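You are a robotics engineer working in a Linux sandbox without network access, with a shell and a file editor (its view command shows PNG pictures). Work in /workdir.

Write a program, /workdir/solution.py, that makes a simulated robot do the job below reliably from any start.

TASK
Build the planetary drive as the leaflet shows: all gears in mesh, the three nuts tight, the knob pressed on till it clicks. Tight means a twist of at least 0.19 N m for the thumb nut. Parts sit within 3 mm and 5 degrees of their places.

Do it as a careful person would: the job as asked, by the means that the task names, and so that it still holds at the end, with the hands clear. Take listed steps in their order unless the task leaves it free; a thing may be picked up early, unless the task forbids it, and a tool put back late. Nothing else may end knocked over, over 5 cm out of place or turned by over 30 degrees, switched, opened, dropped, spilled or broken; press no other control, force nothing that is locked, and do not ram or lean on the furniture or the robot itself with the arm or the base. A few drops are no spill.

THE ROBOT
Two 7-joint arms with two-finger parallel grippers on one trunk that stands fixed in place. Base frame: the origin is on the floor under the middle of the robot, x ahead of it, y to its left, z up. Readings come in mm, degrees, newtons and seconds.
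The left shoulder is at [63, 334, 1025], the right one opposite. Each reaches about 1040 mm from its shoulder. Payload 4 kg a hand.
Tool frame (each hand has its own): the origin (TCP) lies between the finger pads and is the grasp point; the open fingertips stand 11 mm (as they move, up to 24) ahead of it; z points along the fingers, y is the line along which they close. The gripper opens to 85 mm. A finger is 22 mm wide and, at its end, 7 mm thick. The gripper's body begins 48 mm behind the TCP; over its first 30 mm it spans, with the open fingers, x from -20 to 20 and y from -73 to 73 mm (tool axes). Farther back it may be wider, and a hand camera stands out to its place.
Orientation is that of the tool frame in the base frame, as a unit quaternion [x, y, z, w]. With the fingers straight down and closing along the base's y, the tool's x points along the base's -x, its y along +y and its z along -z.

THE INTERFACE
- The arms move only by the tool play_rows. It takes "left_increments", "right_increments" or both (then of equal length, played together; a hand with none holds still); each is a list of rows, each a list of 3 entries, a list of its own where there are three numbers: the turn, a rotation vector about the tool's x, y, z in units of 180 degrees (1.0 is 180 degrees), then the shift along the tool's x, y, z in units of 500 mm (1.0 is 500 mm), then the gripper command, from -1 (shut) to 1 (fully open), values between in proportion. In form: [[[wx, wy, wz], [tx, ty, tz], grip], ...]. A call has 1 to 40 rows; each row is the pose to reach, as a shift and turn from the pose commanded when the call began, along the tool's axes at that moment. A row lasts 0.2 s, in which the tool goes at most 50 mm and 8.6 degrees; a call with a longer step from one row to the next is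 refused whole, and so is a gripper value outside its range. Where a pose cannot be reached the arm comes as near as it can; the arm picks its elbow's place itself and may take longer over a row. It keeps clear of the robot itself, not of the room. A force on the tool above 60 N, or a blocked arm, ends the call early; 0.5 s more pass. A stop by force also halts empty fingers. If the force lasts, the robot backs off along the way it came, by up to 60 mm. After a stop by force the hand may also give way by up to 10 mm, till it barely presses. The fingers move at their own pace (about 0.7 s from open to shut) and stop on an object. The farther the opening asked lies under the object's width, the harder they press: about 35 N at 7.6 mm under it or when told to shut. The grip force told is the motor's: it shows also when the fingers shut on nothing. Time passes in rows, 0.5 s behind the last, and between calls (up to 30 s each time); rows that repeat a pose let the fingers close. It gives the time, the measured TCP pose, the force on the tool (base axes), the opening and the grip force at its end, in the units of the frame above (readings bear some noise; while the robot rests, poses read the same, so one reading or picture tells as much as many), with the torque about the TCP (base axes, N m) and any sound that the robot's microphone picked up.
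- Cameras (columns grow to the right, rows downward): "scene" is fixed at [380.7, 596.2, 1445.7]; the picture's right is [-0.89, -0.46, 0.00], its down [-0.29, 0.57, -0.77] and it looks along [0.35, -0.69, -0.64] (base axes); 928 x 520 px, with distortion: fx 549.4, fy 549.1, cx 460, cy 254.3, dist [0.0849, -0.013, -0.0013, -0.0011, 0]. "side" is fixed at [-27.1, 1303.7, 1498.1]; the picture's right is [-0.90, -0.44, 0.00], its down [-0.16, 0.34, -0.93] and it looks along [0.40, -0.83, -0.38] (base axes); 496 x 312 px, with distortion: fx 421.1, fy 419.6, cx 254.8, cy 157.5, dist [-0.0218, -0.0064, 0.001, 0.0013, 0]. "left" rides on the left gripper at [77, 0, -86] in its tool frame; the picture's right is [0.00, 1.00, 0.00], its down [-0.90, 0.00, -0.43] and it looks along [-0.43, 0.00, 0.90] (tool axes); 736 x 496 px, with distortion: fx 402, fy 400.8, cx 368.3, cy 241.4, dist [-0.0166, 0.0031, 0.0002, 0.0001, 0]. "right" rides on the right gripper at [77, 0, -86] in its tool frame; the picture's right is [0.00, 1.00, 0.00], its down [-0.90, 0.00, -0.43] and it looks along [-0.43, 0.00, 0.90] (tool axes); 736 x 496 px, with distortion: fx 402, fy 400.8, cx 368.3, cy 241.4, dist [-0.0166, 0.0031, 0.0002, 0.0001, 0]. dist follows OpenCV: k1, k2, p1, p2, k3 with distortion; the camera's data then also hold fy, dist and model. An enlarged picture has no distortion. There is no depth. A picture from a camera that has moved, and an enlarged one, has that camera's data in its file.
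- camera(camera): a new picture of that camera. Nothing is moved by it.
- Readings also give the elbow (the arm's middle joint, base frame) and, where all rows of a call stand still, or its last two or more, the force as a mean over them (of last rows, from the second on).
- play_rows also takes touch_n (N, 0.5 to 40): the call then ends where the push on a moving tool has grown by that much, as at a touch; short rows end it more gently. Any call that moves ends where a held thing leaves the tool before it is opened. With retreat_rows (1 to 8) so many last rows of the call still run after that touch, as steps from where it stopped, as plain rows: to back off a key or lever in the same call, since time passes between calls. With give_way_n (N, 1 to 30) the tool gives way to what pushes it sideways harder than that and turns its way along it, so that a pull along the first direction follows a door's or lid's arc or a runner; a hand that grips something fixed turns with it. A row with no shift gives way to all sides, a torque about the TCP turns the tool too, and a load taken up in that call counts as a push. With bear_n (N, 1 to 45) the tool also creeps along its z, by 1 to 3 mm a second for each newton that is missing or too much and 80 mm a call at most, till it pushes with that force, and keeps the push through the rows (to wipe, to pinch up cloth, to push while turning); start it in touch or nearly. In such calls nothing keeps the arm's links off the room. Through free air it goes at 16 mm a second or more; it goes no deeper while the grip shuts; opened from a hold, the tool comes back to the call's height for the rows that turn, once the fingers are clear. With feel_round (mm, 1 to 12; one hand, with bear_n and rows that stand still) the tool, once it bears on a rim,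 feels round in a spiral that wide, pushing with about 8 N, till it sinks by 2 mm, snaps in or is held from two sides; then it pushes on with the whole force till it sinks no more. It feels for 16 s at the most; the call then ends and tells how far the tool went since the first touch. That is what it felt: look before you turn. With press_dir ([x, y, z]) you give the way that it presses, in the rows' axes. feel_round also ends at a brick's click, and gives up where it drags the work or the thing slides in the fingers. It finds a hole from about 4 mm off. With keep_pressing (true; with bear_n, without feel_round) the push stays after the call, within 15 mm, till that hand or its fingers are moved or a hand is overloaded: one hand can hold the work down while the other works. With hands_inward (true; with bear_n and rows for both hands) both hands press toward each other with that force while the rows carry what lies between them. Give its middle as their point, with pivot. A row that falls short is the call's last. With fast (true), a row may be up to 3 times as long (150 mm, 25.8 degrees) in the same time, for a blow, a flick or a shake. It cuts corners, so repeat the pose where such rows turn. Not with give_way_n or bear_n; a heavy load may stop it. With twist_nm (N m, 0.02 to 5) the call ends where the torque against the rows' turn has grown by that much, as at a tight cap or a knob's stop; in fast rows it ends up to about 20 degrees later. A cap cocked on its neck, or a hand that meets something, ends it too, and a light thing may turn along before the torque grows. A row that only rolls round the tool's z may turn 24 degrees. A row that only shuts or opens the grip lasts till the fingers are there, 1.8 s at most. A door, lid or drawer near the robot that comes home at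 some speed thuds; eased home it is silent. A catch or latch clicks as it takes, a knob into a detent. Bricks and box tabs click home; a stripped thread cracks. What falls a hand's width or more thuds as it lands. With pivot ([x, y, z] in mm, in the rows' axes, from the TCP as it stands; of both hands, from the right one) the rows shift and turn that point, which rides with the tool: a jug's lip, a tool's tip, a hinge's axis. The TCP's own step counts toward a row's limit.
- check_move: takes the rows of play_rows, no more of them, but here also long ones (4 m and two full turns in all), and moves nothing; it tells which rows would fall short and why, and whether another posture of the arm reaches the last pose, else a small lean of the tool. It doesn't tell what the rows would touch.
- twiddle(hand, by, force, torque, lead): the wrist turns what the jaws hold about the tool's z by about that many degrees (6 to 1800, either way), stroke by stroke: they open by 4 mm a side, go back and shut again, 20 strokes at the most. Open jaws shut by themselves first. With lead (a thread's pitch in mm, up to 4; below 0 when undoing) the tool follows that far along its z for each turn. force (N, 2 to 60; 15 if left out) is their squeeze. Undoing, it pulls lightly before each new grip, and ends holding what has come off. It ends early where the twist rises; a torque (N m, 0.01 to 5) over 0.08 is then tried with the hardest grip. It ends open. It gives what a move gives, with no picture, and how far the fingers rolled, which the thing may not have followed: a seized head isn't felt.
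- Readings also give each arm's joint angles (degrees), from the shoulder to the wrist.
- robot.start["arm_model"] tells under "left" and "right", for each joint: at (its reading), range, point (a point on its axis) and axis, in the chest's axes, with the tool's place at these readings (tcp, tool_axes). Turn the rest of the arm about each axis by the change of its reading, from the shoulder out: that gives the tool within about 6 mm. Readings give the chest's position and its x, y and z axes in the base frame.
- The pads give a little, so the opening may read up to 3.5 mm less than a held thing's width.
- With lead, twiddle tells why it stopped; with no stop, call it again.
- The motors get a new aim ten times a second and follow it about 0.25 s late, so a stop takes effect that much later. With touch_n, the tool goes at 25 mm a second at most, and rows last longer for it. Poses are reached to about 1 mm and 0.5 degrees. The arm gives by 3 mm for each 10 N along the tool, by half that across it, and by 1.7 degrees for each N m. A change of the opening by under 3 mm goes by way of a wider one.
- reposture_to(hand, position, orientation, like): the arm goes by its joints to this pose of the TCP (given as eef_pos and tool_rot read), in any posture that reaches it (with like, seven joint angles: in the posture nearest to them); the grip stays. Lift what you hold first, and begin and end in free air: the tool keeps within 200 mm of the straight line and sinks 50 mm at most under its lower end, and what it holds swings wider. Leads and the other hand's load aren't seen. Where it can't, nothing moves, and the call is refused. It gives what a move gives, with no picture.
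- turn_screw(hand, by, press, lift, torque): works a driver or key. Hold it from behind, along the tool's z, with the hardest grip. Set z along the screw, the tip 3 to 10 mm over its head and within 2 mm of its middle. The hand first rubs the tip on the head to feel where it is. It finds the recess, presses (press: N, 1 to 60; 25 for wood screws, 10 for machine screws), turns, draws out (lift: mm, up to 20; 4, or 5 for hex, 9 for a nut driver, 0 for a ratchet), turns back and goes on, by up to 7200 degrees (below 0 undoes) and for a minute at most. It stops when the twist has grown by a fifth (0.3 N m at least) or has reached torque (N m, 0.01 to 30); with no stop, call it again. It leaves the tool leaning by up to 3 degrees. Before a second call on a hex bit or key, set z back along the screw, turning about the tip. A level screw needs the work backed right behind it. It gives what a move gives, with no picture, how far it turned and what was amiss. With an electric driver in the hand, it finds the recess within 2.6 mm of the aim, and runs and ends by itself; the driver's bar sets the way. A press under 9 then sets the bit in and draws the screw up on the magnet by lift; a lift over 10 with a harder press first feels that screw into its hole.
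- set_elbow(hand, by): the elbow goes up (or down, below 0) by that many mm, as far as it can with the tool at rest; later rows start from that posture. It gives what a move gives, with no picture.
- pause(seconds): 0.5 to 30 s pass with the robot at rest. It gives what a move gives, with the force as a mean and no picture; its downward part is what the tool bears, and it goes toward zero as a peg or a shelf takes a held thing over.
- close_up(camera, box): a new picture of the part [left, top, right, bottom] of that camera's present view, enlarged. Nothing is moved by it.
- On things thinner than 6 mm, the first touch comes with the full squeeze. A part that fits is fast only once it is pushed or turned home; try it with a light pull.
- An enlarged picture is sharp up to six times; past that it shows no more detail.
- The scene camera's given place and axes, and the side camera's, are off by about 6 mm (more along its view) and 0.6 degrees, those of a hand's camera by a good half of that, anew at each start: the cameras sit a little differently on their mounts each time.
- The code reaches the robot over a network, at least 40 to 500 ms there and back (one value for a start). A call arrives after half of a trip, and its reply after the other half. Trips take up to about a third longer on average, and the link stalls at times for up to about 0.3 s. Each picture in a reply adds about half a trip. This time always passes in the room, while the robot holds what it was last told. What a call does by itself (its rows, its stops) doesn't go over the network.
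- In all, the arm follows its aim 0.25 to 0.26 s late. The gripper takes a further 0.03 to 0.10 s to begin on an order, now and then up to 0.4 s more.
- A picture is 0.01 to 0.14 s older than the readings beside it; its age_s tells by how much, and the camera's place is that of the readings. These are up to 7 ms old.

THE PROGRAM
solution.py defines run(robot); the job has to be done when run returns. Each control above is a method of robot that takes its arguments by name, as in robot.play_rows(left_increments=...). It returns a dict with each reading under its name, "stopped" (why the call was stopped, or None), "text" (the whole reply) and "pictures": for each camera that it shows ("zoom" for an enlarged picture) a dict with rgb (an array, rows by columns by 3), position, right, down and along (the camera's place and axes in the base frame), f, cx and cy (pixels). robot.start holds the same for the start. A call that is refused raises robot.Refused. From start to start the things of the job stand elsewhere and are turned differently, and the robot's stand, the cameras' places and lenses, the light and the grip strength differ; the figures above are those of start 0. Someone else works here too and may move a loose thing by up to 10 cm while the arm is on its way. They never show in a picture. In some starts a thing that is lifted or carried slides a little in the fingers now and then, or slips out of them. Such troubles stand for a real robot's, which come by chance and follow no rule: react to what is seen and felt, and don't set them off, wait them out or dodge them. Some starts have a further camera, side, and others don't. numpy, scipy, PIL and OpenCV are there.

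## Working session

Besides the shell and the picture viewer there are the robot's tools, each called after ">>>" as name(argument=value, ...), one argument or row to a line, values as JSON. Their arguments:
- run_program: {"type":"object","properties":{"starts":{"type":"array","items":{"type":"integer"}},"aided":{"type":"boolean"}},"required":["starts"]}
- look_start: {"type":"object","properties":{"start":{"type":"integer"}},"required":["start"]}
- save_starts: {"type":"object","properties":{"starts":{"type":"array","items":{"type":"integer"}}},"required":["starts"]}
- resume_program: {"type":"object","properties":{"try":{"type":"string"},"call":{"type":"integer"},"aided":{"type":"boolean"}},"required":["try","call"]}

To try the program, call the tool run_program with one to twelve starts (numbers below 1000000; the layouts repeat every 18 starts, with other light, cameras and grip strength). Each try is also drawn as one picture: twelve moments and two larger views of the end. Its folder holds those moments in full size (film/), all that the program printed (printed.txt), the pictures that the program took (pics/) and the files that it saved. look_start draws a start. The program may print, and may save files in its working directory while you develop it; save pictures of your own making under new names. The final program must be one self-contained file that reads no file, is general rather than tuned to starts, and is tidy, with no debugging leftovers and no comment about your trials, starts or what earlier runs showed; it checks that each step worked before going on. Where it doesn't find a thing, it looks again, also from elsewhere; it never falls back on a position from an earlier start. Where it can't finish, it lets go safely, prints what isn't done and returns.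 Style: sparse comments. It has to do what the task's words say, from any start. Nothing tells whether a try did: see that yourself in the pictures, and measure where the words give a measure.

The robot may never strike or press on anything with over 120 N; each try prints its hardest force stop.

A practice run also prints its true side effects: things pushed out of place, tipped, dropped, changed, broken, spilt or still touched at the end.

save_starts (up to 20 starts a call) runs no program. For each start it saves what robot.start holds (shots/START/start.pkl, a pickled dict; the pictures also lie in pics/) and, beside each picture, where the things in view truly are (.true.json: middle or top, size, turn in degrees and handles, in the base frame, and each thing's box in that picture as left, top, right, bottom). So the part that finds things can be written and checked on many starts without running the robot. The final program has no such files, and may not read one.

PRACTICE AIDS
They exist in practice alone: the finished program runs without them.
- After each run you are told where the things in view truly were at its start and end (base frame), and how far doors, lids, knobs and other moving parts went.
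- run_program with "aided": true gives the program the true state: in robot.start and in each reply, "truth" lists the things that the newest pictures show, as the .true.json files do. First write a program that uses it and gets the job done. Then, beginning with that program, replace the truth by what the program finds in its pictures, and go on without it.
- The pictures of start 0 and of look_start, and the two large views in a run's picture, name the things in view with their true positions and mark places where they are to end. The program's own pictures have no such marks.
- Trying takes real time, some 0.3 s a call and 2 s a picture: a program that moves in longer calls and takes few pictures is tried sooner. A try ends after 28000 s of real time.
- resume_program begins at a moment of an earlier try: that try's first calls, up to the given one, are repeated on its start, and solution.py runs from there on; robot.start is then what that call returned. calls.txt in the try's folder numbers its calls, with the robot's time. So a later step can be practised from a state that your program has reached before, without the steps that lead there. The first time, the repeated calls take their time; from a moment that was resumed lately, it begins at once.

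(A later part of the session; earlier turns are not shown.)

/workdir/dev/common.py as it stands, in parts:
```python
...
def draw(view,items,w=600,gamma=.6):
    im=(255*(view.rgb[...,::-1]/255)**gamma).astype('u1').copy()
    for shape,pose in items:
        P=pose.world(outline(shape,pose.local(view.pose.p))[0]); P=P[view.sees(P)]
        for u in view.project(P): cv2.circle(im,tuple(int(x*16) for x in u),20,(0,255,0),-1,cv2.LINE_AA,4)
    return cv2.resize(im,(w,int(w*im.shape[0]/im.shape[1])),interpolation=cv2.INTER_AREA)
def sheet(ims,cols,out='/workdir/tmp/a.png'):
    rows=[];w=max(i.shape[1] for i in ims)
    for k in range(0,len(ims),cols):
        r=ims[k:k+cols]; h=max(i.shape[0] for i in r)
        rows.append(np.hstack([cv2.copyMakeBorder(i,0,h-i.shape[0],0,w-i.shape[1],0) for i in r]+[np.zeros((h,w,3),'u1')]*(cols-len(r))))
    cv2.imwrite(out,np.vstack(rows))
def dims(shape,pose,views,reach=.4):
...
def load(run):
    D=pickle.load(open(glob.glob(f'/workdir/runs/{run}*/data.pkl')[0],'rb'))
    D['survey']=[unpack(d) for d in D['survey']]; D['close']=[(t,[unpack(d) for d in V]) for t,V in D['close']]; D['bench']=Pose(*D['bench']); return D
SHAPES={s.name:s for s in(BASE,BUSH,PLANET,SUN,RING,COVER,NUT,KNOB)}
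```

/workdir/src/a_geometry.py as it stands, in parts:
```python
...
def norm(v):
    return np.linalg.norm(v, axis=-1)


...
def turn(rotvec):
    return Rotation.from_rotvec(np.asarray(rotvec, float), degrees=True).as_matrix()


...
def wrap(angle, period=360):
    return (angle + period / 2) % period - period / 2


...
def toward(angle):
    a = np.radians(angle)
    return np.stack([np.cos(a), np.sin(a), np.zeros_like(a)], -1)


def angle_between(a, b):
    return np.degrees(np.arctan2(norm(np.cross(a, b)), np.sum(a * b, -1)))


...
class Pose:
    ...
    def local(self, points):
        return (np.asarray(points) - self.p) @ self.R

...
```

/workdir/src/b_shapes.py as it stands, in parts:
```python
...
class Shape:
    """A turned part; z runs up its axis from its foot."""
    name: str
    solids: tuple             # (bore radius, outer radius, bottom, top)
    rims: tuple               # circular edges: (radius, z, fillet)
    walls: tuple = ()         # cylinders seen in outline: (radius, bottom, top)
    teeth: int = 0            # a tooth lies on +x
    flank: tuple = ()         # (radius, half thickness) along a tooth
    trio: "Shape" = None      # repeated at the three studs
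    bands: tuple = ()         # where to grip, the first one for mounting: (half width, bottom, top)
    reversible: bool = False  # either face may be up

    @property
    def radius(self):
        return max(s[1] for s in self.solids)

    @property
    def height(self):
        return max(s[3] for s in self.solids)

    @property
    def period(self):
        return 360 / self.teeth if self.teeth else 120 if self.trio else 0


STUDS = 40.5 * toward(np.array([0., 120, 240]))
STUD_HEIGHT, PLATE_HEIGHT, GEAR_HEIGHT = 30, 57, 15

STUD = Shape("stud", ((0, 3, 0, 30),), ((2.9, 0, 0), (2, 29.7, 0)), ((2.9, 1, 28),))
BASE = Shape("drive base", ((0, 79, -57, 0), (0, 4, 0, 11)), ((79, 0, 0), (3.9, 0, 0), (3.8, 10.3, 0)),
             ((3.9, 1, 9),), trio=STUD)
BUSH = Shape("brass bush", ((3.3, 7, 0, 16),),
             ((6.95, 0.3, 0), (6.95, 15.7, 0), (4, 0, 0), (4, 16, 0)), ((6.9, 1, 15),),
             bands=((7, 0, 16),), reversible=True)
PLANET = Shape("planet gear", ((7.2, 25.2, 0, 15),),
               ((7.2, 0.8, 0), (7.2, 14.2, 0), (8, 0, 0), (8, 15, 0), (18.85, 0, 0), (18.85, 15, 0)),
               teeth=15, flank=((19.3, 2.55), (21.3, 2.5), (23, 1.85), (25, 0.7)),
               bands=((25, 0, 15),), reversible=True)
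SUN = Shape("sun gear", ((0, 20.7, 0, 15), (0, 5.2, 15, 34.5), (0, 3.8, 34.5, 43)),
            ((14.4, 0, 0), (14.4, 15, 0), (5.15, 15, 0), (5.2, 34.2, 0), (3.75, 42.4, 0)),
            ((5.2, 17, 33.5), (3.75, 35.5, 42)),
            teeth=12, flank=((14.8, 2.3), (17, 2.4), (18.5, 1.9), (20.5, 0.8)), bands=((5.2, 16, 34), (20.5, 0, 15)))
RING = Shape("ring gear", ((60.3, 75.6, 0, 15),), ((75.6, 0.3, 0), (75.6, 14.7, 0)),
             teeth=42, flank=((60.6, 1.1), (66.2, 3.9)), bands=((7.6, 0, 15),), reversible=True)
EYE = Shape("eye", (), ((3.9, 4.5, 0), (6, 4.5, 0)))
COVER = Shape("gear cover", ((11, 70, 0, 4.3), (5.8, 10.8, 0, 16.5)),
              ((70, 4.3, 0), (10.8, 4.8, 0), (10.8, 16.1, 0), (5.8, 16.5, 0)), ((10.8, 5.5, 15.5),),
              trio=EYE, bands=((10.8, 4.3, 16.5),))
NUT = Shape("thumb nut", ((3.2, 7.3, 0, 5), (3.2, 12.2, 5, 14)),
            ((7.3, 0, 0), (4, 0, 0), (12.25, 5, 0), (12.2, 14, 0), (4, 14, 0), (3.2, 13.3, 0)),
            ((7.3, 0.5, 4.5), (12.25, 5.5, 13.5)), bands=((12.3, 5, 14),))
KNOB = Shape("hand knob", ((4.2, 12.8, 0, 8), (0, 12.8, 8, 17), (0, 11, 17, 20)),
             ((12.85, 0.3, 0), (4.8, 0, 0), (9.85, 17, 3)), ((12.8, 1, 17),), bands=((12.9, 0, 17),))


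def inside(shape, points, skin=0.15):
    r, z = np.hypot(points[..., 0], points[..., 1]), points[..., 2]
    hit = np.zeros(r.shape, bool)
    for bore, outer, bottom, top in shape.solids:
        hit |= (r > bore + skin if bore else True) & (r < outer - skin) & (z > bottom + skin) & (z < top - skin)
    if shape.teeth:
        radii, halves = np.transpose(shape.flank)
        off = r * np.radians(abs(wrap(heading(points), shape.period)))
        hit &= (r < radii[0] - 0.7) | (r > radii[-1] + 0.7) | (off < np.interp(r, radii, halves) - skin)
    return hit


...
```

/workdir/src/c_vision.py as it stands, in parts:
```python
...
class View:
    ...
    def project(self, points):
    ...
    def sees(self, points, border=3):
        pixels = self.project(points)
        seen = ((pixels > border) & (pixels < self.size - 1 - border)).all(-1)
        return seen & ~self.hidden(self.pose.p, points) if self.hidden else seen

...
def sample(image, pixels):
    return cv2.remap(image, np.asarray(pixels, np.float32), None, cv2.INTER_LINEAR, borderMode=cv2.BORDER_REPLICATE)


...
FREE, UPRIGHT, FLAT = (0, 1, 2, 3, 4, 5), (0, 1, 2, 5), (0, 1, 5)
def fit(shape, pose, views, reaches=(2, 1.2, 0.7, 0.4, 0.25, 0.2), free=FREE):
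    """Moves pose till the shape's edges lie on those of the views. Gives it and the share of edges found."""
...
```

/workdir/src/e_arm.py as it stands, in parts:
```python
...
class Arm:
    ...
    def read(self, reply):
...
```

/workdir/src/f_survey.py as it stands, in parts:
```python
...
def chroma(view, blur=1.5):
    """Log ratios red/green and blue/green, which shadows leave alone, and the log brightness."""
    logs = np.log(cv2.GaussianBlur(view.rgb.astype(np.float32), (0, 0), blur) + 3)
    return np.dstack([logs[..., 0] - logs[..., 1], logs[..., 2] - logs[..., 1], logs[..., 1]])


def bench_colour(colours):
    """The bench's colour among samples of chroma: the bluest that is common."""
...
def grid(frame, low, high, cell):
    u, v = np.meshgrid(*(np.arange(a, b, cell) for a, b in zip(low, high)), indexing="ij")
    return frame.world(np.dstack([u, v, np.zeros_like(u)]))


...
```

View /workdir/tmp/a.png

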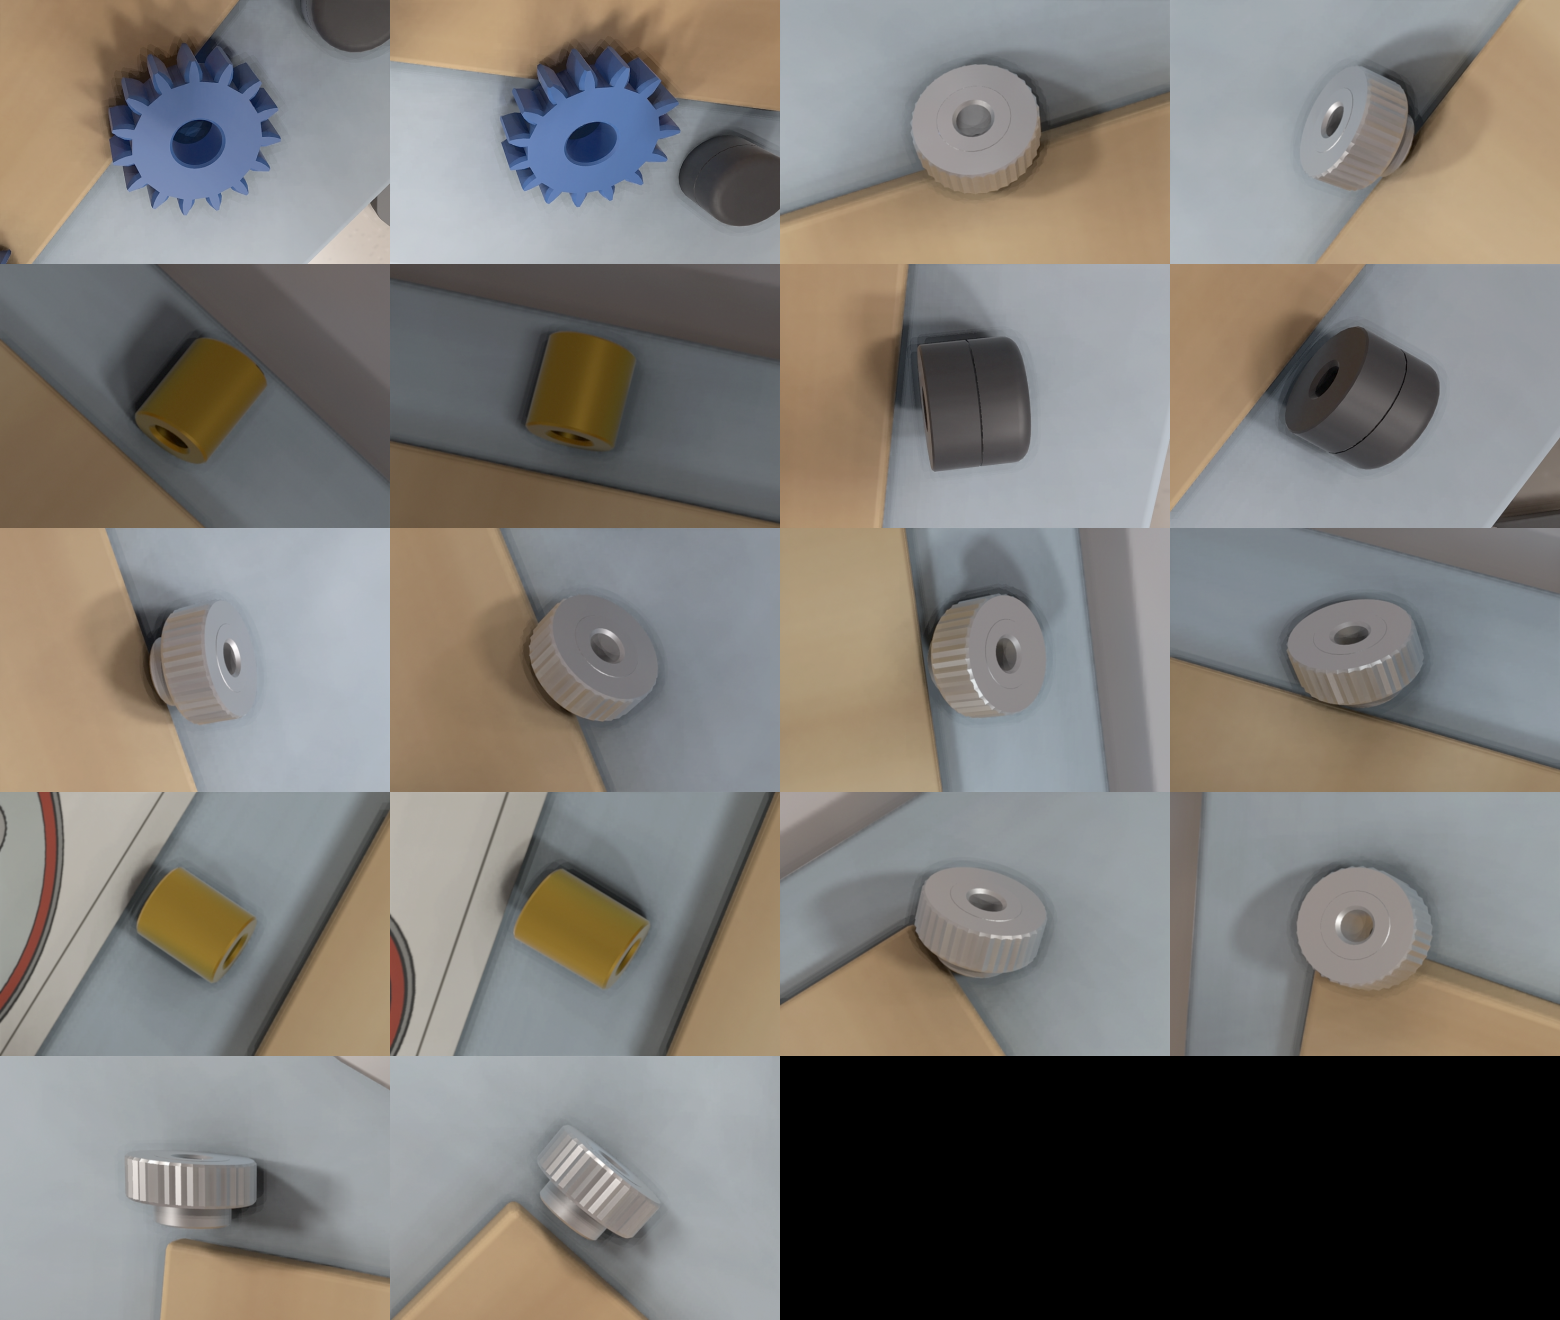

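```bash
cd /workdir && cat > dev/an8.py <<'EOF'
exec(open('/workdir/dev/common.py').read())
ims=[]
D=load('012_start2/')
for t,V in D['close']:
    if t['name'] in('hand knob',): ims+=[draw(v,[],736,.45)[60:440,150:590] for v in V]
for r in ('012_start2/','012_start5/'):
  for t,V in load(r)['close']:
    if t['name']=='sun gear':
        for v in V:
            u=v.project(np.array(t['centre'])+18*Z).astype(int); im=draw(v,[],736,.7); u=np.clip(u,[88,76],[736-88,496-76])
            ims.append(cv2.resize(im[u[1]-76:u[1]+76,u[0]-88:u[0]+88],(440,380),interpolation=cv2.INTER_CUBIC))
sheet(ims[:6],3)
EOF
python3 dev/an8.py
```

```text
Traceback (most recent call last):
  File "/workdir/dev/an8.py", line 3, in <module>
    D=load('012_start2/')
  File "<string>", line 36, in load
IndexError: list index out of range
```

View /workdir/tmp/a.png

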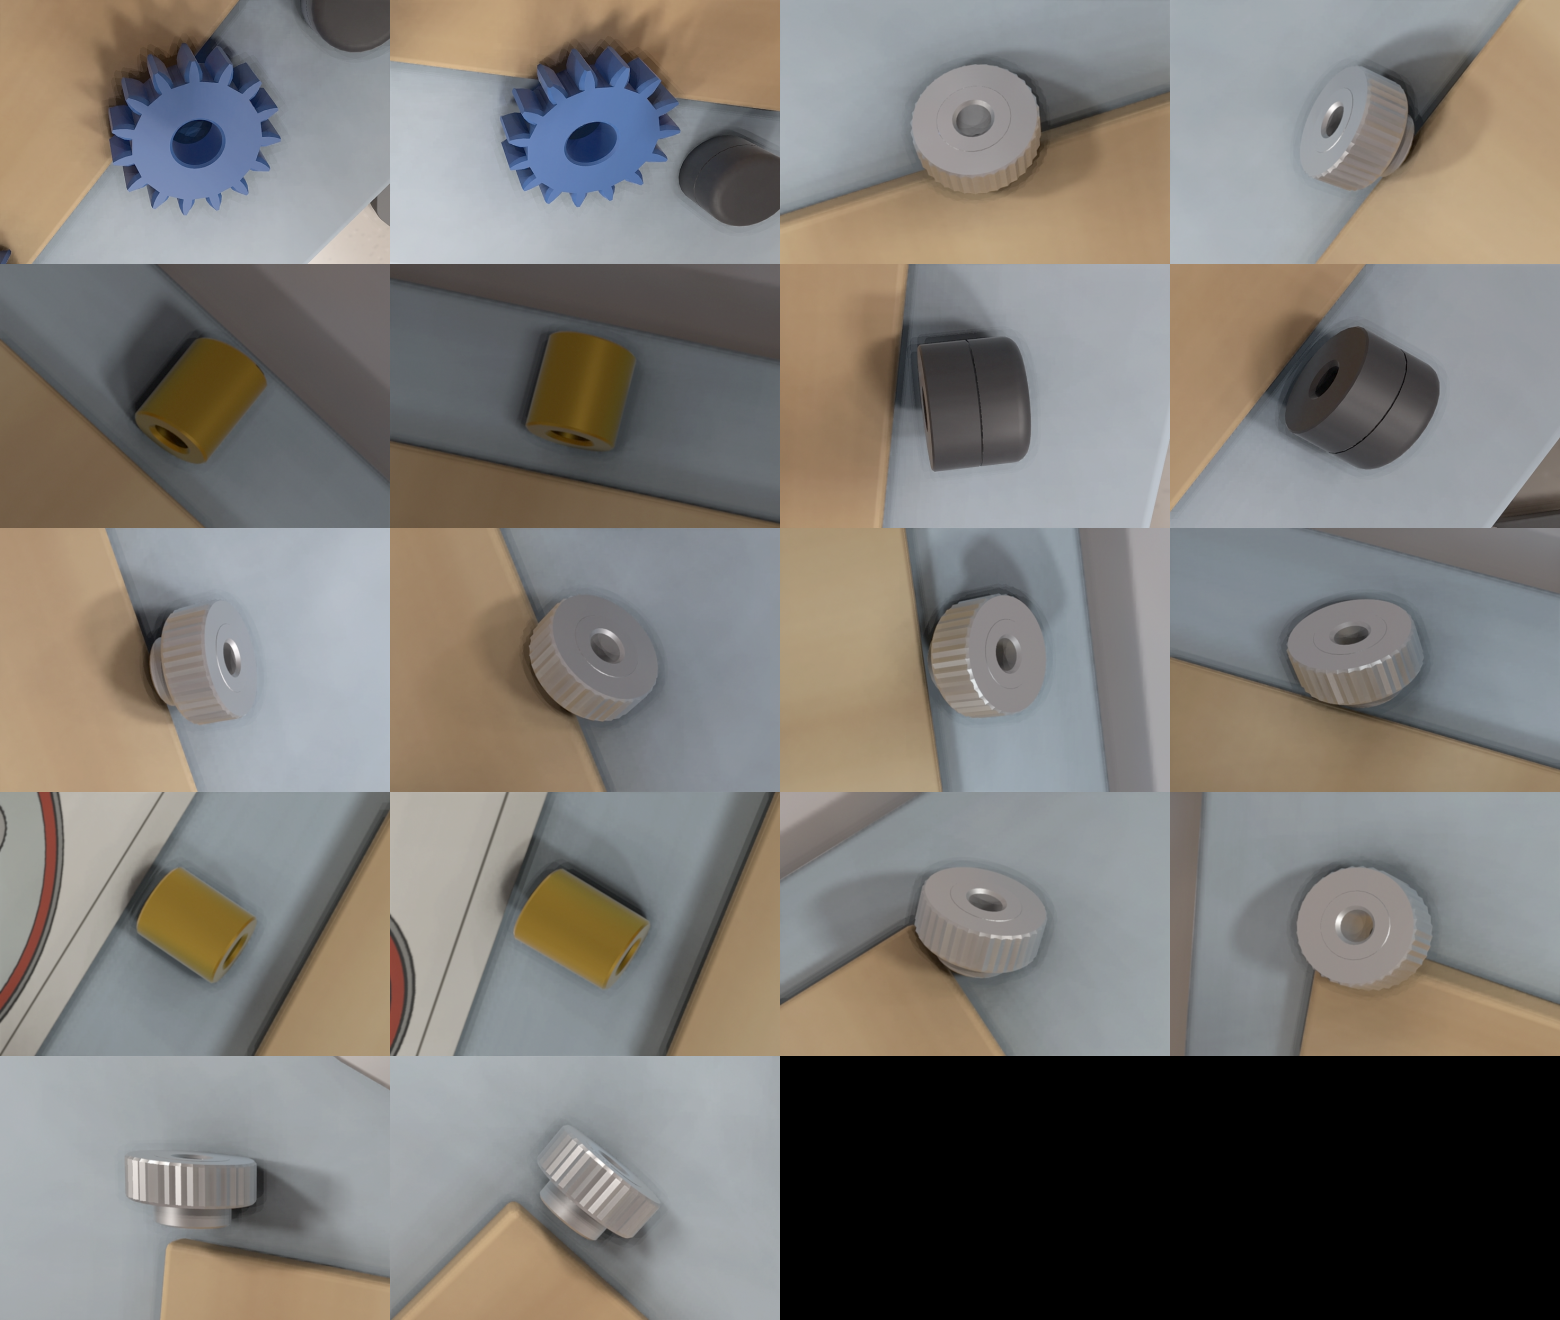

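```bash
cd /workdir && sed -i "s#start2/#start2#g; s#start5/#start5#" dev/an8.py && python3 dev/an8.py
```

```text
(no output)
```

View /workdir/tmp/a.png

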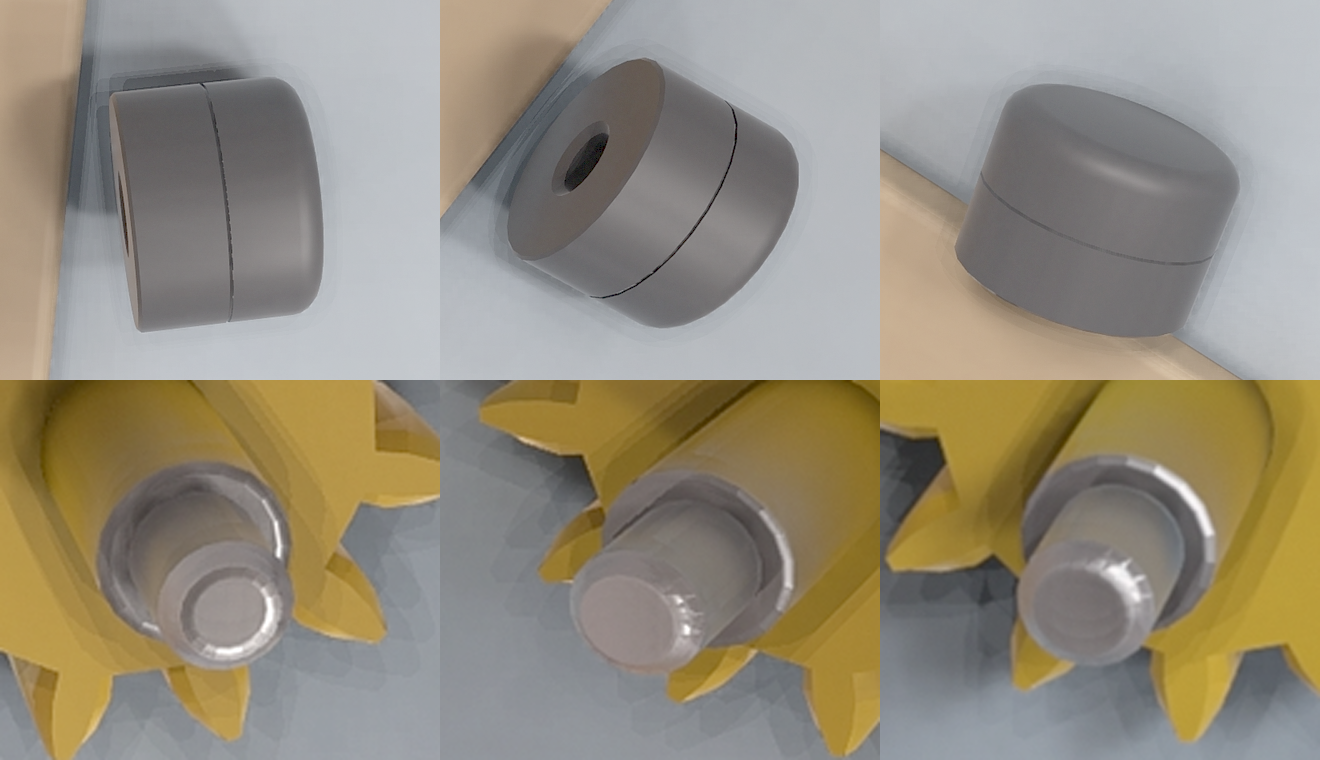

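```bash
cd /workdir && cat >> dev/common.py <<'EOF'
RUNS=['005']+[f'012_start{s}' for s in (0,2,4,5,8,9,10,11)]
EOF
cat > dev/an9.py <<'EOF'
exec(open('/workdir/dev/common.py').read())
A={}
for run in RUNS:
    D=load(run); B=Pose(np.r_[D['bench'].p[:2],741.2+8],D['bench'].R)
    cells=grid(B,(0,0),(520,900),8)
    for side in ('left','right'):
        V=[v for v in D['survey'] if v.side==side]
        if not V: continue
        C=[chroma(v,1) for v in V]
        allc=np.vstack([sample(c,v.project(cells))[v.sees(cells)] for c,v in zip(C,V)]); b=bench_colour(allc); rel=allc-b
        w=rel[(rel[:,1]<-.25)&(rel[:,1]>-.7)&(rel[:,0]<.6)&(rel[:,0]>.2)]; print(run,side,b,np.median(w,0),w.std(0))
        A.setdefault('bench',[]).append(rel[norm(rel[:,:2])<.05]); A.setdefault('wood',[]).append(w)
        for t in D['truth']:
            if t['name'] in SHAPES and t['tilt']<5:
                r,z={'drive base':(65,58),'brass bush':(5.5,16),'planet gear':(14,15),'sun gear':(11,15),'ring gear':(71,15),'gear cover':(8.3,16),'thumb nut':(8,14),'hand knob':(6,20)}[t['name']]
                P=np.r_[t['centre'][:2],t['foot_top_z'][0]+1.2+z]+r*toward(np.arange(0,360,30.))
                for c,v in zip(C,V):
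                    k=v.sees(P)&(angle_between(v.pose.p-P,Z)<40)
                    A.setdefault(t['name'],[]).append(sample(c,v.project(P)[None])[0][k]-b)
for k,a in A.items(): print(k.ljust(12),*np.percentile(np.vstack(a),[2,10,50,90,98],axis=0).T)
EOF
python3 dev/an9.py
```

```text
005 left [-0.04  0.03  4.91] [ 0.3  -0.4  -0.13] [0.04 0.03 0.25]
005 right [-0.06  0.05  4.93] [ 0.28 -0.39 -0.02] [0.03 0.03 0.17]
012_start0 left [-0.07  0.07  4.84] [ 0.32 -0.4  -0.18] [0.04 0.03 0.27]
012_start0 right [-0.06  0.05  4.28] [ 0.32 -0.42 -0.11] [0.04 0.04 0.23]
012_start2 left [-0.04  0.05  4.74] [ 0.32 -0.4  -0.15] [0.04 0.03 0.25]
012_start2 right [-0.03  0.05  4.83] [ 0.3  -0.39 -0.1 ] [0.03 0.03 0.21]
012_start4 left [-0.06  0.06  5.  ] [ 0.28 -0.39 -0.12] [0.04 0.03 0.25]
012_start5 left [-0.11  0.1   4.85] [ 0.32 -0.39 -0.16] [0.04 0.03 0.27]
012_start5 right [-0.07  0.07  4.85] [ 0.29 -0.39 -0.09] [0.04 0.03 0.23]
012_start8 left [-0.08  0.08  4.97] [ 0.3  -0.39 -0.2 ] [0.05 0.03 0.29]
012_start8 right [-0.09  0.07  4.91] [ 0.28 -0.39 -0.08] [0.04 0.03 0.23]
012_start9 left [-0.04  0.04  4.95] [ 0.32 -0.4  -0.26] [0.04 0.03 0.26]
012_start9 right [-0.08  0.04  4.81] [ 0.3  -0.4  -0.14] [0.04 0.03 0.24]
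012_start10 left [-0.06  0.03  4.85] [ 0.31 -0.39 -0.15] [0.04 0.03 0.25]
012_start11 left [-0.01  0.    4.75] [ 0.32 -0.4  -0.18] [0.04 0.03 0.25]
012_start11 right [-0.04  0.02  4.84] [ 0.3  -0.39 -0.09] [0.04 0.03 0.23]
bench        [-0.02 -0.01 -0.    0.01  0.03] [-0.02 -0.01  0.    0.01  0.01] [-0.68 -0.32  0.    0.18  0.27]
wood         [0.25 0.26 0.3  0.34 0.43] [-0.45 -0.42 -0.39 -0.36 -0.31] [-1.01 -0.46 -0.13  0.03  0.11]
drive base   [0.09 0.1  0.13 0.14 0.15] [-0.09 -0.08 -0.07 -0.06 -0.06] [-0.32 -0.25 -0.13  0.08  0.4 ]
brass bush   [0.11 0.22 0.33 0.39 0.41] [-1.14 -1.05 -0.78 -0.44 -0.27] [-0.67 -0.58 -0.4   0.04  0.48]
planet gear  [-0.46 -0.42 -0.37 -0.25 -0.2 ] [0.38 0.42 0.48 0.5  0.51] [-0.77 -0.69 -0.53 -0.35 -0.27]
sun gear     [0.13 0.22 0.31 0.34 0.35] [-1.5  -1.42 -1.15 -0.43 -0.12] [-0.58 -0.41 -0.15  0.04  0.13]
ring gear    [0.92 0.99 1.07 1.11 1.13] [-0.47 -0.45 -0.41 -0.33 -0.28] [-1.12 -0.98 -0.85 -0.71 -0.58]
gear cover   [0.09 0.1  0.12 0.14 0.16] [-0.11 -0.09 -0.06 -0.04 -0.03] [-1.46 -1.27 -1.15 -0.98 -0.9 ]
thumb nut    [0.06 0.08 0.12 0.14 0.14] [-0.08 -0.08 -0.07 -0.06 -0.05] [-0.28 -0.21 -0.08  0.44  0.68]
hand knob    [0.08 0.09 0.1  0.12 0.12] [-0.06 -0.06 -0.05 -0.03 -0.02] [-1.32 -1.2  -1.02 -0.72 -0.4 ]
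```

```bash
cd /workdir && cat > dev/an10.py <<'EOF'
exec(open('/workdir/dev/common.py').read())
def loc(shape,p,views,free=UPRIGHT):
    r=[fit(shape,Pose(np.array(p,float),turn(Z*a)),views,free=free) for a in (np.arange(0,shape.period,4 if shape.teeth else 6) if shape.period else [0])]
    return max(r,key=lambda x:x[1])
name=sys.argv[1]; s=SHAPES[name]
if name=='thumb nut': s=replace(s,rims=s.rims+((7.,14,0),(3.2,.7,0)))
if name=='hand knob': s=replace(s,rims=s.rims+((12.85,9,0),))
for run in RUNS[:int(sys.argv[2])]:
    D=load(run)
    for t,V in D['close']:
        if t['name']==name and t['tilt']<3 and V:
            p=np.r_[t['centre'][:2],t['foot_top_z'][0]+1.2+57*(s is BASE)]
            P,sc=loc(s,p,V); print(run[-7:],V[0].side[0],P.p-p,round(wrap(P.yaw-t['yaw'],s.period or 360),1),round(sc,2),dims(s,P,V)[:int(sys.argv[3])])
            if s is not BASE: break
EOF
python3 dev/an10.py 'drive base' 9 260; python3 dev/an10.py 'thumb nut' 5 260;  python3 dev/an10.py 'hand knob' 4 200; python3 dev/an10.py 'gear cover' 5 290
```

```text
005 l [ 0.63 -0.01 -0.48] -30.0 0.76 [0: r79.0-0.02 z0.0-0.06 q0.5] [1: r3.9+0.02 z0.0+0.59 q0.8] [2: r3.8+0.14 z10.3+0.29 q0.6] [3: r3.9+0.14 z5.0+0.00 q0.3] [4: r3.9+0.14 z5.0+0.00 q0.4] [100: r2.9-0.09 z0.0+0.68 q0.7] [101: r2.0-0.06 z29.7-0.33 q0.4] [102: r2.9-0.07 z14.5+0.00 q0.5] [103: r2.9
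005 r [ 0.7  -0.16  0.32] -30.0 0.66 [0: r79.0-0.22 z0.0+0.23 q0.5] [1: r3.9-0.18 z0.0+0.23 q0.6] [2: r3.8+0.15 z10.3+0.12 q0.4] [3: r3.9+0.04 z5.0+0.00 q0.4] [4: r3.9-0.07 z5.0+0.00 q0.4] [100: r2.9-0.22 z0.0+0.46 q0.5] [101: r2.0-0.05 z29.7-0.47 q0.2] [102: r2.9-0.06 z14.5+0.00 q0.3] [103: r2.9
_start0 l [-1.21 -0.03  1.32] -30.4 0.64 [0: r79.0-0.15 z0.0+0.08 q0.3] [1: r3.9-0.06 z0.0+0.86 q0.4] [2: r3.8+0.16 z10.3+0.23 q0.5] [3: r3.9+0.16 z5.0+0.00 q0.4] [4: r3.9-0.09 z5.0+0.00 q0.4] [100: r2.9-0.15 z0.0+0.85 q0.4] [101: r2.0-0.03 z29.7-0.30 q0.2] [102: r2.9+0.07 z14.2+0.00 q0.4] [103: r2.9
_start0 r [-0.62 -0.2  -0.33] -30.5 0.69 [0: r79.0-0.16 z0.0+0.01 q0.4] [1: r3.9-0.11 z0.0+0.86 q0.5] [2: r3.8+0.00 z10.3+0.06 q0.3] [3: r3.9+0.01 z5.0+0.00 q0.5] [4: r3.9+0.03 z5.0+0.00 q0.4] [100: r2.9-0.23 z0.0+0.53 q0.4] [101: r2.0-0.11 z29.7-0.33 q0.3] [102: r2.9-0.08 z14.1+0.00 q0.4] [103: r2.9
_start2 l [-0.04  1.04 -0.28] -29.4 0.67 [0: r79.0-0.01 z0.0-0.01 q0.5] [1: r3.9-0.04 z0.0+0.80 q0.5] [2: r3.8+0.12 z10.3+0.23 q0.4] [3: r3.9+0.11 z5.0+0.00 q0.3] [4: r3.9-0.19 z5.0+0.00 q0.2] [100: r2.9-0.18 z0.0+0.79 q0.5] [101: r2.0-0.05 z29.7-0.31 q0.2] [102: r2.9+0.08 z14.5+0.00 q0.3] [103: r2.9
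_start2 r [-0.13  0.27 -0.2 ] -29.8 0.69 [0: r79.0-0.22 z0.0+0.13 q0.4] [1: r3.9-0.04 z0.0+0.85 q0.6] [2: r3.8+0.08 z10.3+0.41 q0.5] [3: r3.9-0.04 z5.0+0.00 q0.4] [4: r3.9+0.25 z5.0+0.00 q0.4] [100: r2.9-0.18 z0.0+0.68 q0.5] [101: r2.0-0.09 z29.7-0.23 q0.3] [102: r2.9-0.11 z14.5+0.00 q0.3] [103: r2.9
_start4 l [ 0.43  0.11 -0.23] -30.4 0.69 [0: r79.0-0.22 z0.0+0.12 q0.3] [1: r3.9-0.07 z0.0+0.56 q0.6] [2: r3.8-0.29 z10.3-0.57 q0.4] [3: r3.9-0.04 z5.0+0.00 q0.4] [4: r3.9+0.10 z5.0+0.00 q0.5] [100: r2.9-0.18 z0.0+0.59 q0.6] [101: r2.0+0.01 z29.7-0.42 q0.3] [102: r2.9-0.14 z14.5+0.00 q0.5] [103: r2.9
_start5 l [ 0.53 -0.4   0.62] -30.0 0.69 [0: r79.0-0.05 z0.0-0.03 q0.5] [1: r3.9+0.02 z0.0+0.78 q0.5] [2: r3.8+0.12 z10.3+0.34 q0.5] [3: r3.9+0.15 z5.0+0.00 q0.3] [4: r3.9-0.07 z5.0+0.00 q0.3] [100: r2.9-0.14 z0.0+0.71 q0.5] [101: r2.0-0.11 z29.7-0.40 q0.3] [102: r2.9+0.04 z14.5+0.00 q0.5] [103: r2.9
_start5 r [ 0.31  0.04 -0.1 ] -29.9 0.66 [0: r79.0-0.20 z0.0+0.11 q0.4] [1: r3.9-0.13 z0.0+0.46 q0.4] [2: r3.8-0.15 z10.3-0.26 q0.5] [3: r3.9+0.28 z5.0+0.00 q0.4] [4: r3.9-0.04 z5.0+0.00 q0.3] [100: r2.9-0.26 z0.0+0.51 q0.4] [101: r2.0-0.05 z29.7-0.36 q0.2] [102: r2.9+0.02 z14.5+0.00 q0.4] [103: r2.9
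_start8 l [ 0.08  0.56 -0.01] -30.1 0.63 [0: r79.0-0.07 z0.0-0.02 q0.4] [1: r3.9-0.06 z0.0+0.63 q0.6] [2: r3.8-0.15 z10.3-0.28 q0.5] [3: r3.9-0.14 z5.0+0.00 q0.2] [4: r3.9-0.28 z5.0+0.00 q0.1] [100: r2.9-0.18 z0.0+0.72 q0.5] [101: r2.0-0.01 z29.7-0.42 q0.2] [102: r2.9-0.01 z14.5+0.00 q0.4] [103: r2.9
_start8 r [0.54 0.   0.67] -30.0 0.54 [0: r79.0+0.02 z0.0-0.11 q0.3] [1: r3.9+0.02 z0.0+0.19 q0.2] [2: r3.8-0.21 z10.3-0.45 q0.3] [3: r3.9-0.19 z5.0+0.00 q0.2] [4: r3.9-0.22 z5.0+0.00 q0.1] [100: r2.9+0.00 z0.0+0.47 q0.2] [101: r2.0+0.04 z29.7-0.64 q0.1] [102: r2.9-0.13 z14.5+0.00 q0.2] [103: r2.9
_start9 l [ 0.37 -0.4   0.47] -30.5 0.61 [0: r79.0-0.04 z0.0-0.06 q0.5] [1: r3.9+0.02 z0.0+0.59 q0.8] [2: r3.8-0.03 z10.3-0.20 q0.5] [3: r3.9+0.04 z5.0+0.00 q0.3] [4: r3.9+0.11 z5.0+0.00 q0.3] [100: r2.9-0.16 z0.0+0.57 q0.7] [101: r2.0-0.07 z29.7-0.50 q0.2] [102: r2.9-0.10 z14.5+0.00 q0.3] [103: r2.9
_start9 r [0.08 0.43 0.38] -30.5 0.67 [0: r79.0-0.23 z0.0+0.13 q0.5] [1: r3.9-0.19 z0.0+0.38 q0.7] [2: r3.8-0.02 z10.3+0.06 q0.4] [3: r3.9-0.07 z5.0+0.00 q0.2] [4: r3.9+0.01 z5.0+0.00 q0.4] [100: r2.9-0.22 z0.0+0.56 q0.6] [101: r2.0-0.02 z29.7-0.36 q0.2] [102: r2.9-0.16 z14.5+0.00 q0.4] [103: r2.9
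start10 l [0.29 0.34 0.49] -29.9 0.57 [0: r79.0-0.12 z0.0-0.06 q0.4] [1: r3.9-0.13 z0.0+0.40 q0.5] [2: r3.8-0.02 z10.3+0.17 q0.3] [3: r3.9-0.06 z5.0+0.00 q0.4] [4: r3.9-0.14 z5.0+0.00 q0.2] [100: r2.9-0.18 z0.0+0.64 q0.4] [101: r2.0-0.09 z29.7-0.61 q0.2] [102: r2.9+0.05 z14.5+0.00 q0.4] [103: r2.9
start11 l [ 0.69  0.29 -0.19] -30.4 0.68 [0: r79.0-0.24 z0.0+0.19 q0.4] [1: r3.9-0.04 z0.0+0.59 q0.6] [2: r3.8-0.12 z10.3-0.12 q0.3] [3: r3.9+0.06 z5.0+0.00 q0.3] [4: r3.9+0.05 z5.0+0.00 q0.2] [100: r2.9-0.14 z0.0+0.68 q0.6] [101: r2.0+0.01 z29.7-0.27 q0.3] [102: r2.9-0.08 z14.5+0.00 q0.4] [103: r2.9
start11 r [0.11 0.36 0.69] -30.2 0.64 [0: r79.0+0.23 z0.0-0.34 q0.4] [1: r3.9-0.04 z0.0+0.22 q0.4] [2: r3.8+0.00 z10.3-0.31 q0.4] [3: r3.9+0.27 z5.0+0.00 q0.3] [4: r3.9-0.37 z5.0+0.00 q0.2] [100: r2.9-0.07 z0.0+0.49 q0.4] [101: r2.0+0.11 z29.7-0.27 q0.2] [102: r2.9+0.06 z14.5+0.00 q0.3] [103: r2.9
005 r [0.73 0.07 0.42] -167.0 0.64 [2: r12.2-0.02 z5.0+0.45 q0.3] [3: r12.2-0.10 z14.0-0.17 q0.4] [4: r4.0-0.05 z14.0+0.03 q0.4] [5: r3.2+0.05 z13.3+0.15 q0.4] [6: r7.0+0.07 z14.0+0.04 q0.5] [7: r3.2-0.12 z0.7-0.01 q0.6] [10: r12.3-0.05 z9.5+0.00 q0.7] [11: r12.2-0.13 z9.5+0.00 q0.4]
_start0 r [-0.11  0.2  -0.84] 129.0 0.76 [2: r12.2+0.10 z5.0+0.32 q0.6] [3: r12.2-0.12 z14.0-0.12 q0.9] [4: r4.0+0.04 z14.0-0.02 q0.9] [5: r3.2+0.15 z13.3-0.00 q0.8] [6: r7.0-0.01 z14.0-0.03 q0.6] [7: r3.2+0.06 z0.7+0.00 q0.8] [10: r12.3-0.21 z9.5+0.00 q0.4] [11: r12.3+0.22 z9.5+0.00 q0.4]
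_start2 r [-0.31  0.39 -1.39] -77.0 0.76 [2: r12.3+0.13 z5.0+0.41 q0.6] [3: r12.2-0.14 z14.0-0.09 q0.8] [4: r4.0+0.07 z14.0+0.01 q0.9] [5: r3.2+0.17 z13.3+0.01 q0.9] [6: r7.0+0.01 z14.0-0.05 q0.8] [7: r3.2+0.02 z0.7+0.13 q0.7] [10: r12.3-0.20 z9.5+0.00 q0.3] [11: r12.2+0.22 z9.5+0.00 q0.5]
_start4 l [ 0.59 -0.6  -0.53] -162.0 0.63 [2: r12.3+0.16 z5.0+0.61 q0.6] [3: r12.2-0.15 z14.0-0.10 q0.5] [4: r4.0+0.05 z14.0+0.07 q0.5] [5: r3.2+0.21 z13.3-0.18 q0.6] [6: r7.0-0.03 z14.0-0.07 q0.5] [7: r3.2+0.02 z0.7-0.07 q0.5] [10: r12.2+0.18 z9.5+0.00 q0.9] [11: r12.2+0.30 z9.5+0.00 q0.8]
_start5 r [ 0.24  0.2  -0.17] -6.0 0.69 [2: r12.2+0.00 z5.0+0.13 q0.5] [3: r12.2-0.13 z14.0-0.20 q0.5] [4: r4.0+0.03 z14.0+0.01 q0.6] [5: r3.2+0.12 z13.3-0.04 q0.7] [6: r7.0-0.02 z14.0-0.02 q0.5] [7: r3.2+0.10 z0.7+0.07 q0.9] [10: r12.2+0.23 z9.5+0.00 q0.4] [11: r12.2+0.11 z9.5+0.00 q0.8]
005 l [ 0.21  0.79 -0.97] 163.5 0.69 [0: r12.8+0.10 z0.3-0.15 q0.5] [2: r12.6-0.15 z18.1+0.28 q0.6] [3: r12.8+0.19 z9.0+0.85 q0.5] [4: r12.8-0.04 z9.0+0.00 q0.7] [5: r12.8+0.24 z9.0+0.00 q0.6]
_start0 l [-0.59  0.75  1.24] -159.2 0.72 [0: r12.8+0.10 z0.3+0.30 q0.5] [2: r12.6-0.04 z18.0-0.02 q0.4] [3: r12.8+0.14 z9.0+0.64 q0.5] [4: r12.8+0.02 z9.0+0.00 q0.7] [5: r12.8+0.18 z9.0+0.00 q0.6]
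_start4 l [-0.09  0.13 -0.2 ] -127.7 0.78 [0: r12.8+0.02 z0.3+0.04 q0.5] [2: r12.7-0.01 z17.9-0.04 q0.8] [3: r12.8+0.07 z9.0+0.42 q0.6] [4: r12.8+0.06 z9.0+0.00 q0.8] [5: r12.8+0.07 z9.0+0.00 q0.5]
005 r [0.16 0.14 1.09] -30.6 0.82 [0: r70.0-0.21 z4.3+0.08 q0.2] [1: r10.8+0.01 z4.8+0.32 q0.5] [2: r10.8-0.02 z16.1+0.04 q0.4] [3: r5.8-0.15 z16.5-0.67 q0.5] [4: r10.8+0.09 z10.5+0.00 q0.8] [5: r10.8-0.16 z10.5+0.00 q0.8] [100: r3.9-0.05 z4.5+0.12 q0.5] [101: r6.0+0.03 z4.5+0.11 q0.6]
_start0 r [-0.88  0.46 -0.61] -29.7 0.84 [0: r70.0+0.17 z4.3-0.19 q0.3] [1: r10.8-0.02 z4.8-0.01 q0.7] [2: r10.8+0.07 z16.1-0.25 q0.4] [3: r5.8+0.25 z16.5-0.05 q0.3] [4: r10.8+0.04 z10.5+0.00 q0.5] [5: r10.8-0.12 z10.5+0.00 q0.7] [100: r3.9+0.00 z4.5-0.06 q0.6] [101: r6.0+0.01 z4.5-0.08 q0.6]
_start2 r [-0.12  0.25 -0.25] -29.8 0.9 [0: r70.0+0.05 z4.3-0.06 q0.6] [1: r10.8+0.13 z4.8+0.28 q0.7] [2: r10.8+0.07 z16.1-0.11 q0.6] [3: r5.8-0.08 z16.5-0.80 q0.4] [4: r10.8-0.01 z10.5+0.00 q0.6] [5: r10.8+0.12 z10.5+0.00 q0.8] [100: r3.9-0.10 z4.5-0.00 q0.6] [101: r6.0+0.10 z4.5+0.01 q0.7]
_start4 l [ 0.43  0.14 -0.02] -30.0 0.9 [0: r70.0+0.08 z4.3-0.02 q0.5] [1: r10.8+0.02 z4.8+0.06 q0.9] [2: r10.8+0.10 z16.1-0.29 q0.6] [3: r5.8-0.13 z16.5-0.87 q0.5] [4: r10.8-0.06 z10.5+0.00 q0.6] [5: r10.8+0.03 z10.5+0.00 q0.6] [100: r3.9-0.02 z4.5+0.01 q0.8] [101: r6.0+0.02 z4.5+0.00 q0.9]
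_start5 r [-0.08  0.3  -0.  ] -29.8 0.88 [0: r70.0-0.28 z4.3+0.38 q0.5] [1: r10.8-0.03 z4.8+0.22 q0.6] [2: r10.8+0.01 z16.1+0.04 q0.5] [3: r5.8-0.12 z16.5-0.64 q0.5] [4: r10.8+0.08 z10.5+0.00 q0.6] [5: r10.8-0.14 z10.5+0.00 q0.7] [100: r3.9-0.04 z4.5+0.07 q0.6] [101: r6.0+0.02 z4.5+0.08 q0.6]
```

```bash
cd /workdir && python3 - <<'EOF'
f='src/b_shapes.py'; s=open(f).read()
a=s.index('STUDS = '); b=s.index('def inside')
s=s[:a]+'''STUDS = 40.5 * toward(np.array([0., 120, 240]))
PLATE_HEIGHT, BOARD_HEIGHT = 58, 8

STUD = Shape("stud", "grey", ((0, 3, 0, 29),), ((2.75, 0, 0), (1.95, 28.7, 0)), ((2.85, 1, 27.5),))
BASE = Shape("drive base", "grey", ((0, 79, -PLATE_HEIGHT, -0.7), (0, 4, 0, 10.5)),
             ((78.9, -0.7, 0), (3.85, 0, 0), (3.85, 9.7, 0)), ((3.9, 1, 8.5),), trio=STUD)
BUSH = Shape("brass bush", "yellow", ((3.3, 7, 0, 16),),
             ((6.95, 0.3, 0), (6.95, 15.7, 0), (4, 0, 0), (4, 16, 0)), ((6.9, 1, 15),),
             bands=((7, 0, 16),), reversible=True)
PLANET = Shape("planet gear", "blue", ((7.2, 25.2, 0, 15),),
               ((7.2, 0.8, 0), (7.2, 14.2, 0), (8, 0, 0), (8, 15, 0), (18.85, 0, 0), (18.85, 15, 0)),
               teeth=15, flank=((19.3, 2.55), (21.3, 2.5), (23, 1.85), (25, 0.7)),
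               bands=((25, 0, 15),), reversible=True)
SUN = Shape("sun gear", "yellow", ((0, 20.7, 0, 15), (0, 5.2, 15, 34.5), (0, 3.8, 34.5, 43)),
            ((14.4, 0, 0), (14.4, 15, 0), (5.15, 15, 0), (5.2, 34.2, 0), (3.75, 42.4, 0)),
            ((5.2, 17, 33.5), (3.75, 35.5, 42)),
            teeth=12, flank=((14.8, 2.3), (17, 2.4), (18.5, 1.9), (20.5, 0.8)), bands=((5.2, 16, 34), (20.5, 0, 15)))
RING = Shape("ring gear", "red", ((60.3, 75.6, 0, 15),), ((75.6, 0.3, 0), (75.6, 14.7, 0)),
             teeth=42, flank=((60.6, 1.1), (66.2, 3.9)), bands=((7.6, 0, 15),), reversible=True)
EYE = Shape("eye", "dark", (), ((3.9, 4.5, 0), (6, 4.5, 0)))
COVER = Shape("gear cover", "dark", ((11, 70, 0, 4.3), (5.8, 10.8, 0, 16.5)),
              ((70, 4.3, 0), (10.85, 5, 0), (10.85, 16, 0), (5.7, 15.8, 0)), ((10.8, 5.5, 15.5),),
              trio=EYE, bands=((10.8, 4.3, 16.5),))
NUT = Shape("thumb nut", "grey", ((3.3, 7, 0, 5), (3.3, 12.2, 5, 14)),
            ((7, 0, 0), (4, 0, 0), (3.25, 0.7, 0), (12.3, 5.3, 0), (12.1, 13.9, 0), (7, 14, 0), (4, 14, 0),
             (3.35, 13.3, 0)), ((7, 0.5, 4.5), (12.3, 5.5, 13.5)), bands=((12.4, 5, 14),))
KNOB = Shape("hand knob", "dark", ((4.2, 12.8, 0, 8), (0, 12.8, 8, 17), (0, 11, 17, 20)),
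             ((12.9, 0.3, 0), (4.8, 0, 0), (12.95, 9.6, 0), (9.85, 17, 3)), ((12.9, 1, 17),), bands=((12.9, 0, 17),))


'''+s[b:]
s=s.replace("    name: str\n","    name: str\n    tint: str\n")
open(f,'w').write(s)
EOF
cat >> dev/common.py <<'EOF'
def toned(D):
    B=Pose(np.r_[D['bench'].p[:2],745],D['bench'].R); cells=grid(B,(0,0),(520,900),8)
    for side in ('left','right'):
        V=[v for v in D['survey'] if v.side==side]
        if V:
            b=bench_colour(np.vstack([sample(chroma(v,1),v.project(cells))[v.sees(cells)] for v in V[:6]]))
            for v in V+[v for t,W in D['close'] for v in W if v.side==side]: v.tone=b
    return D
EOF
cat > dev/an11.py <<'EOF'
exec(open('/workdir/dev/common.py').read())
for run in RUNS:
    D=load(run); c=D['bench'].local(np.vstack(D['cloud'])); c[:,2]+=D['bench'].p[2]-741.2
    k=(c[:,2]>15)&(c[:,0]>335)&(c[:,1]>200)&(c[:,1]<650)&(c[:,0]<540); p=c[k]
    A=np.c_[p[:,2],p[:,1]-400,np.ones(len(p))]; x=least_squares(lambda x:A@x-p[:,0],[.7,0,330],loss='cauchy').x
    inl=abs(A@x-p[:,0])<2
    print(run,len(c),len(p),inl.sum(),'slope',round(np.degrees(np.arctan2(1,x[0])),1),'yaw',round(np.degrees(x[1]),1),'foot',round(x[2]),p[inl].min(0),p[inl].max(0),[ (t['size'],t['foot_top_z']) for t in D['truth'] if t['name']=='leaflet'][:1])
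EOF
python3 dev/an11.py
```

```text
005 935 819 696 slope 60.6 yaw -0.3 foot 328 [337.93 266.6   20.35] [401.4  614.25 131.72] []
012_start0 1725 1490 1316 slope 59.9 yaw 0.1 foot 325 [335.42 284.23  17.41] [413.49 601.69 152.36] []
012_start2 1074 907 800 slope 59.9 yaw 0.1 foot 316 [335.07 265.06  31.28] [405.61 633.52 154.45] []
012_start4 599 526 493 slope 60.1 yaw -0.3 foot 349 [361.17 333.14  20.62] [440.13 612.13 159.06] []
012_start5 1520 1362 1272 slope 60.0 yaw 2.5 foot 330 [344.44 272.39  19.78] [426.02 641.05 160.24] []
012_start8 1045 919 816 slope 60.3 yaw -0.3 foot 345 [354.08 255.49  17.5 ] [432.34 613.91 154.59] []
012_start9 1366 1055 937 slope 60.1 yaw 1.1 foot 342 [348.41 277.74  15.64] [417.   582.05 126.31] []
012_start10 421 348 308 slope 59.8 yaw -0.8 foot 344 [353.55 351.63  15.7 ] [422.35 579.48 135.9 ] [([420.0, 193.0, 265.0], [740.0, 1005.0])]
012_start11 1115 919 775 slope 60.1 yaw 0.4 foot 341 [353.12 249.71  22.6 ] [428.45 597.93 152.29] []
```

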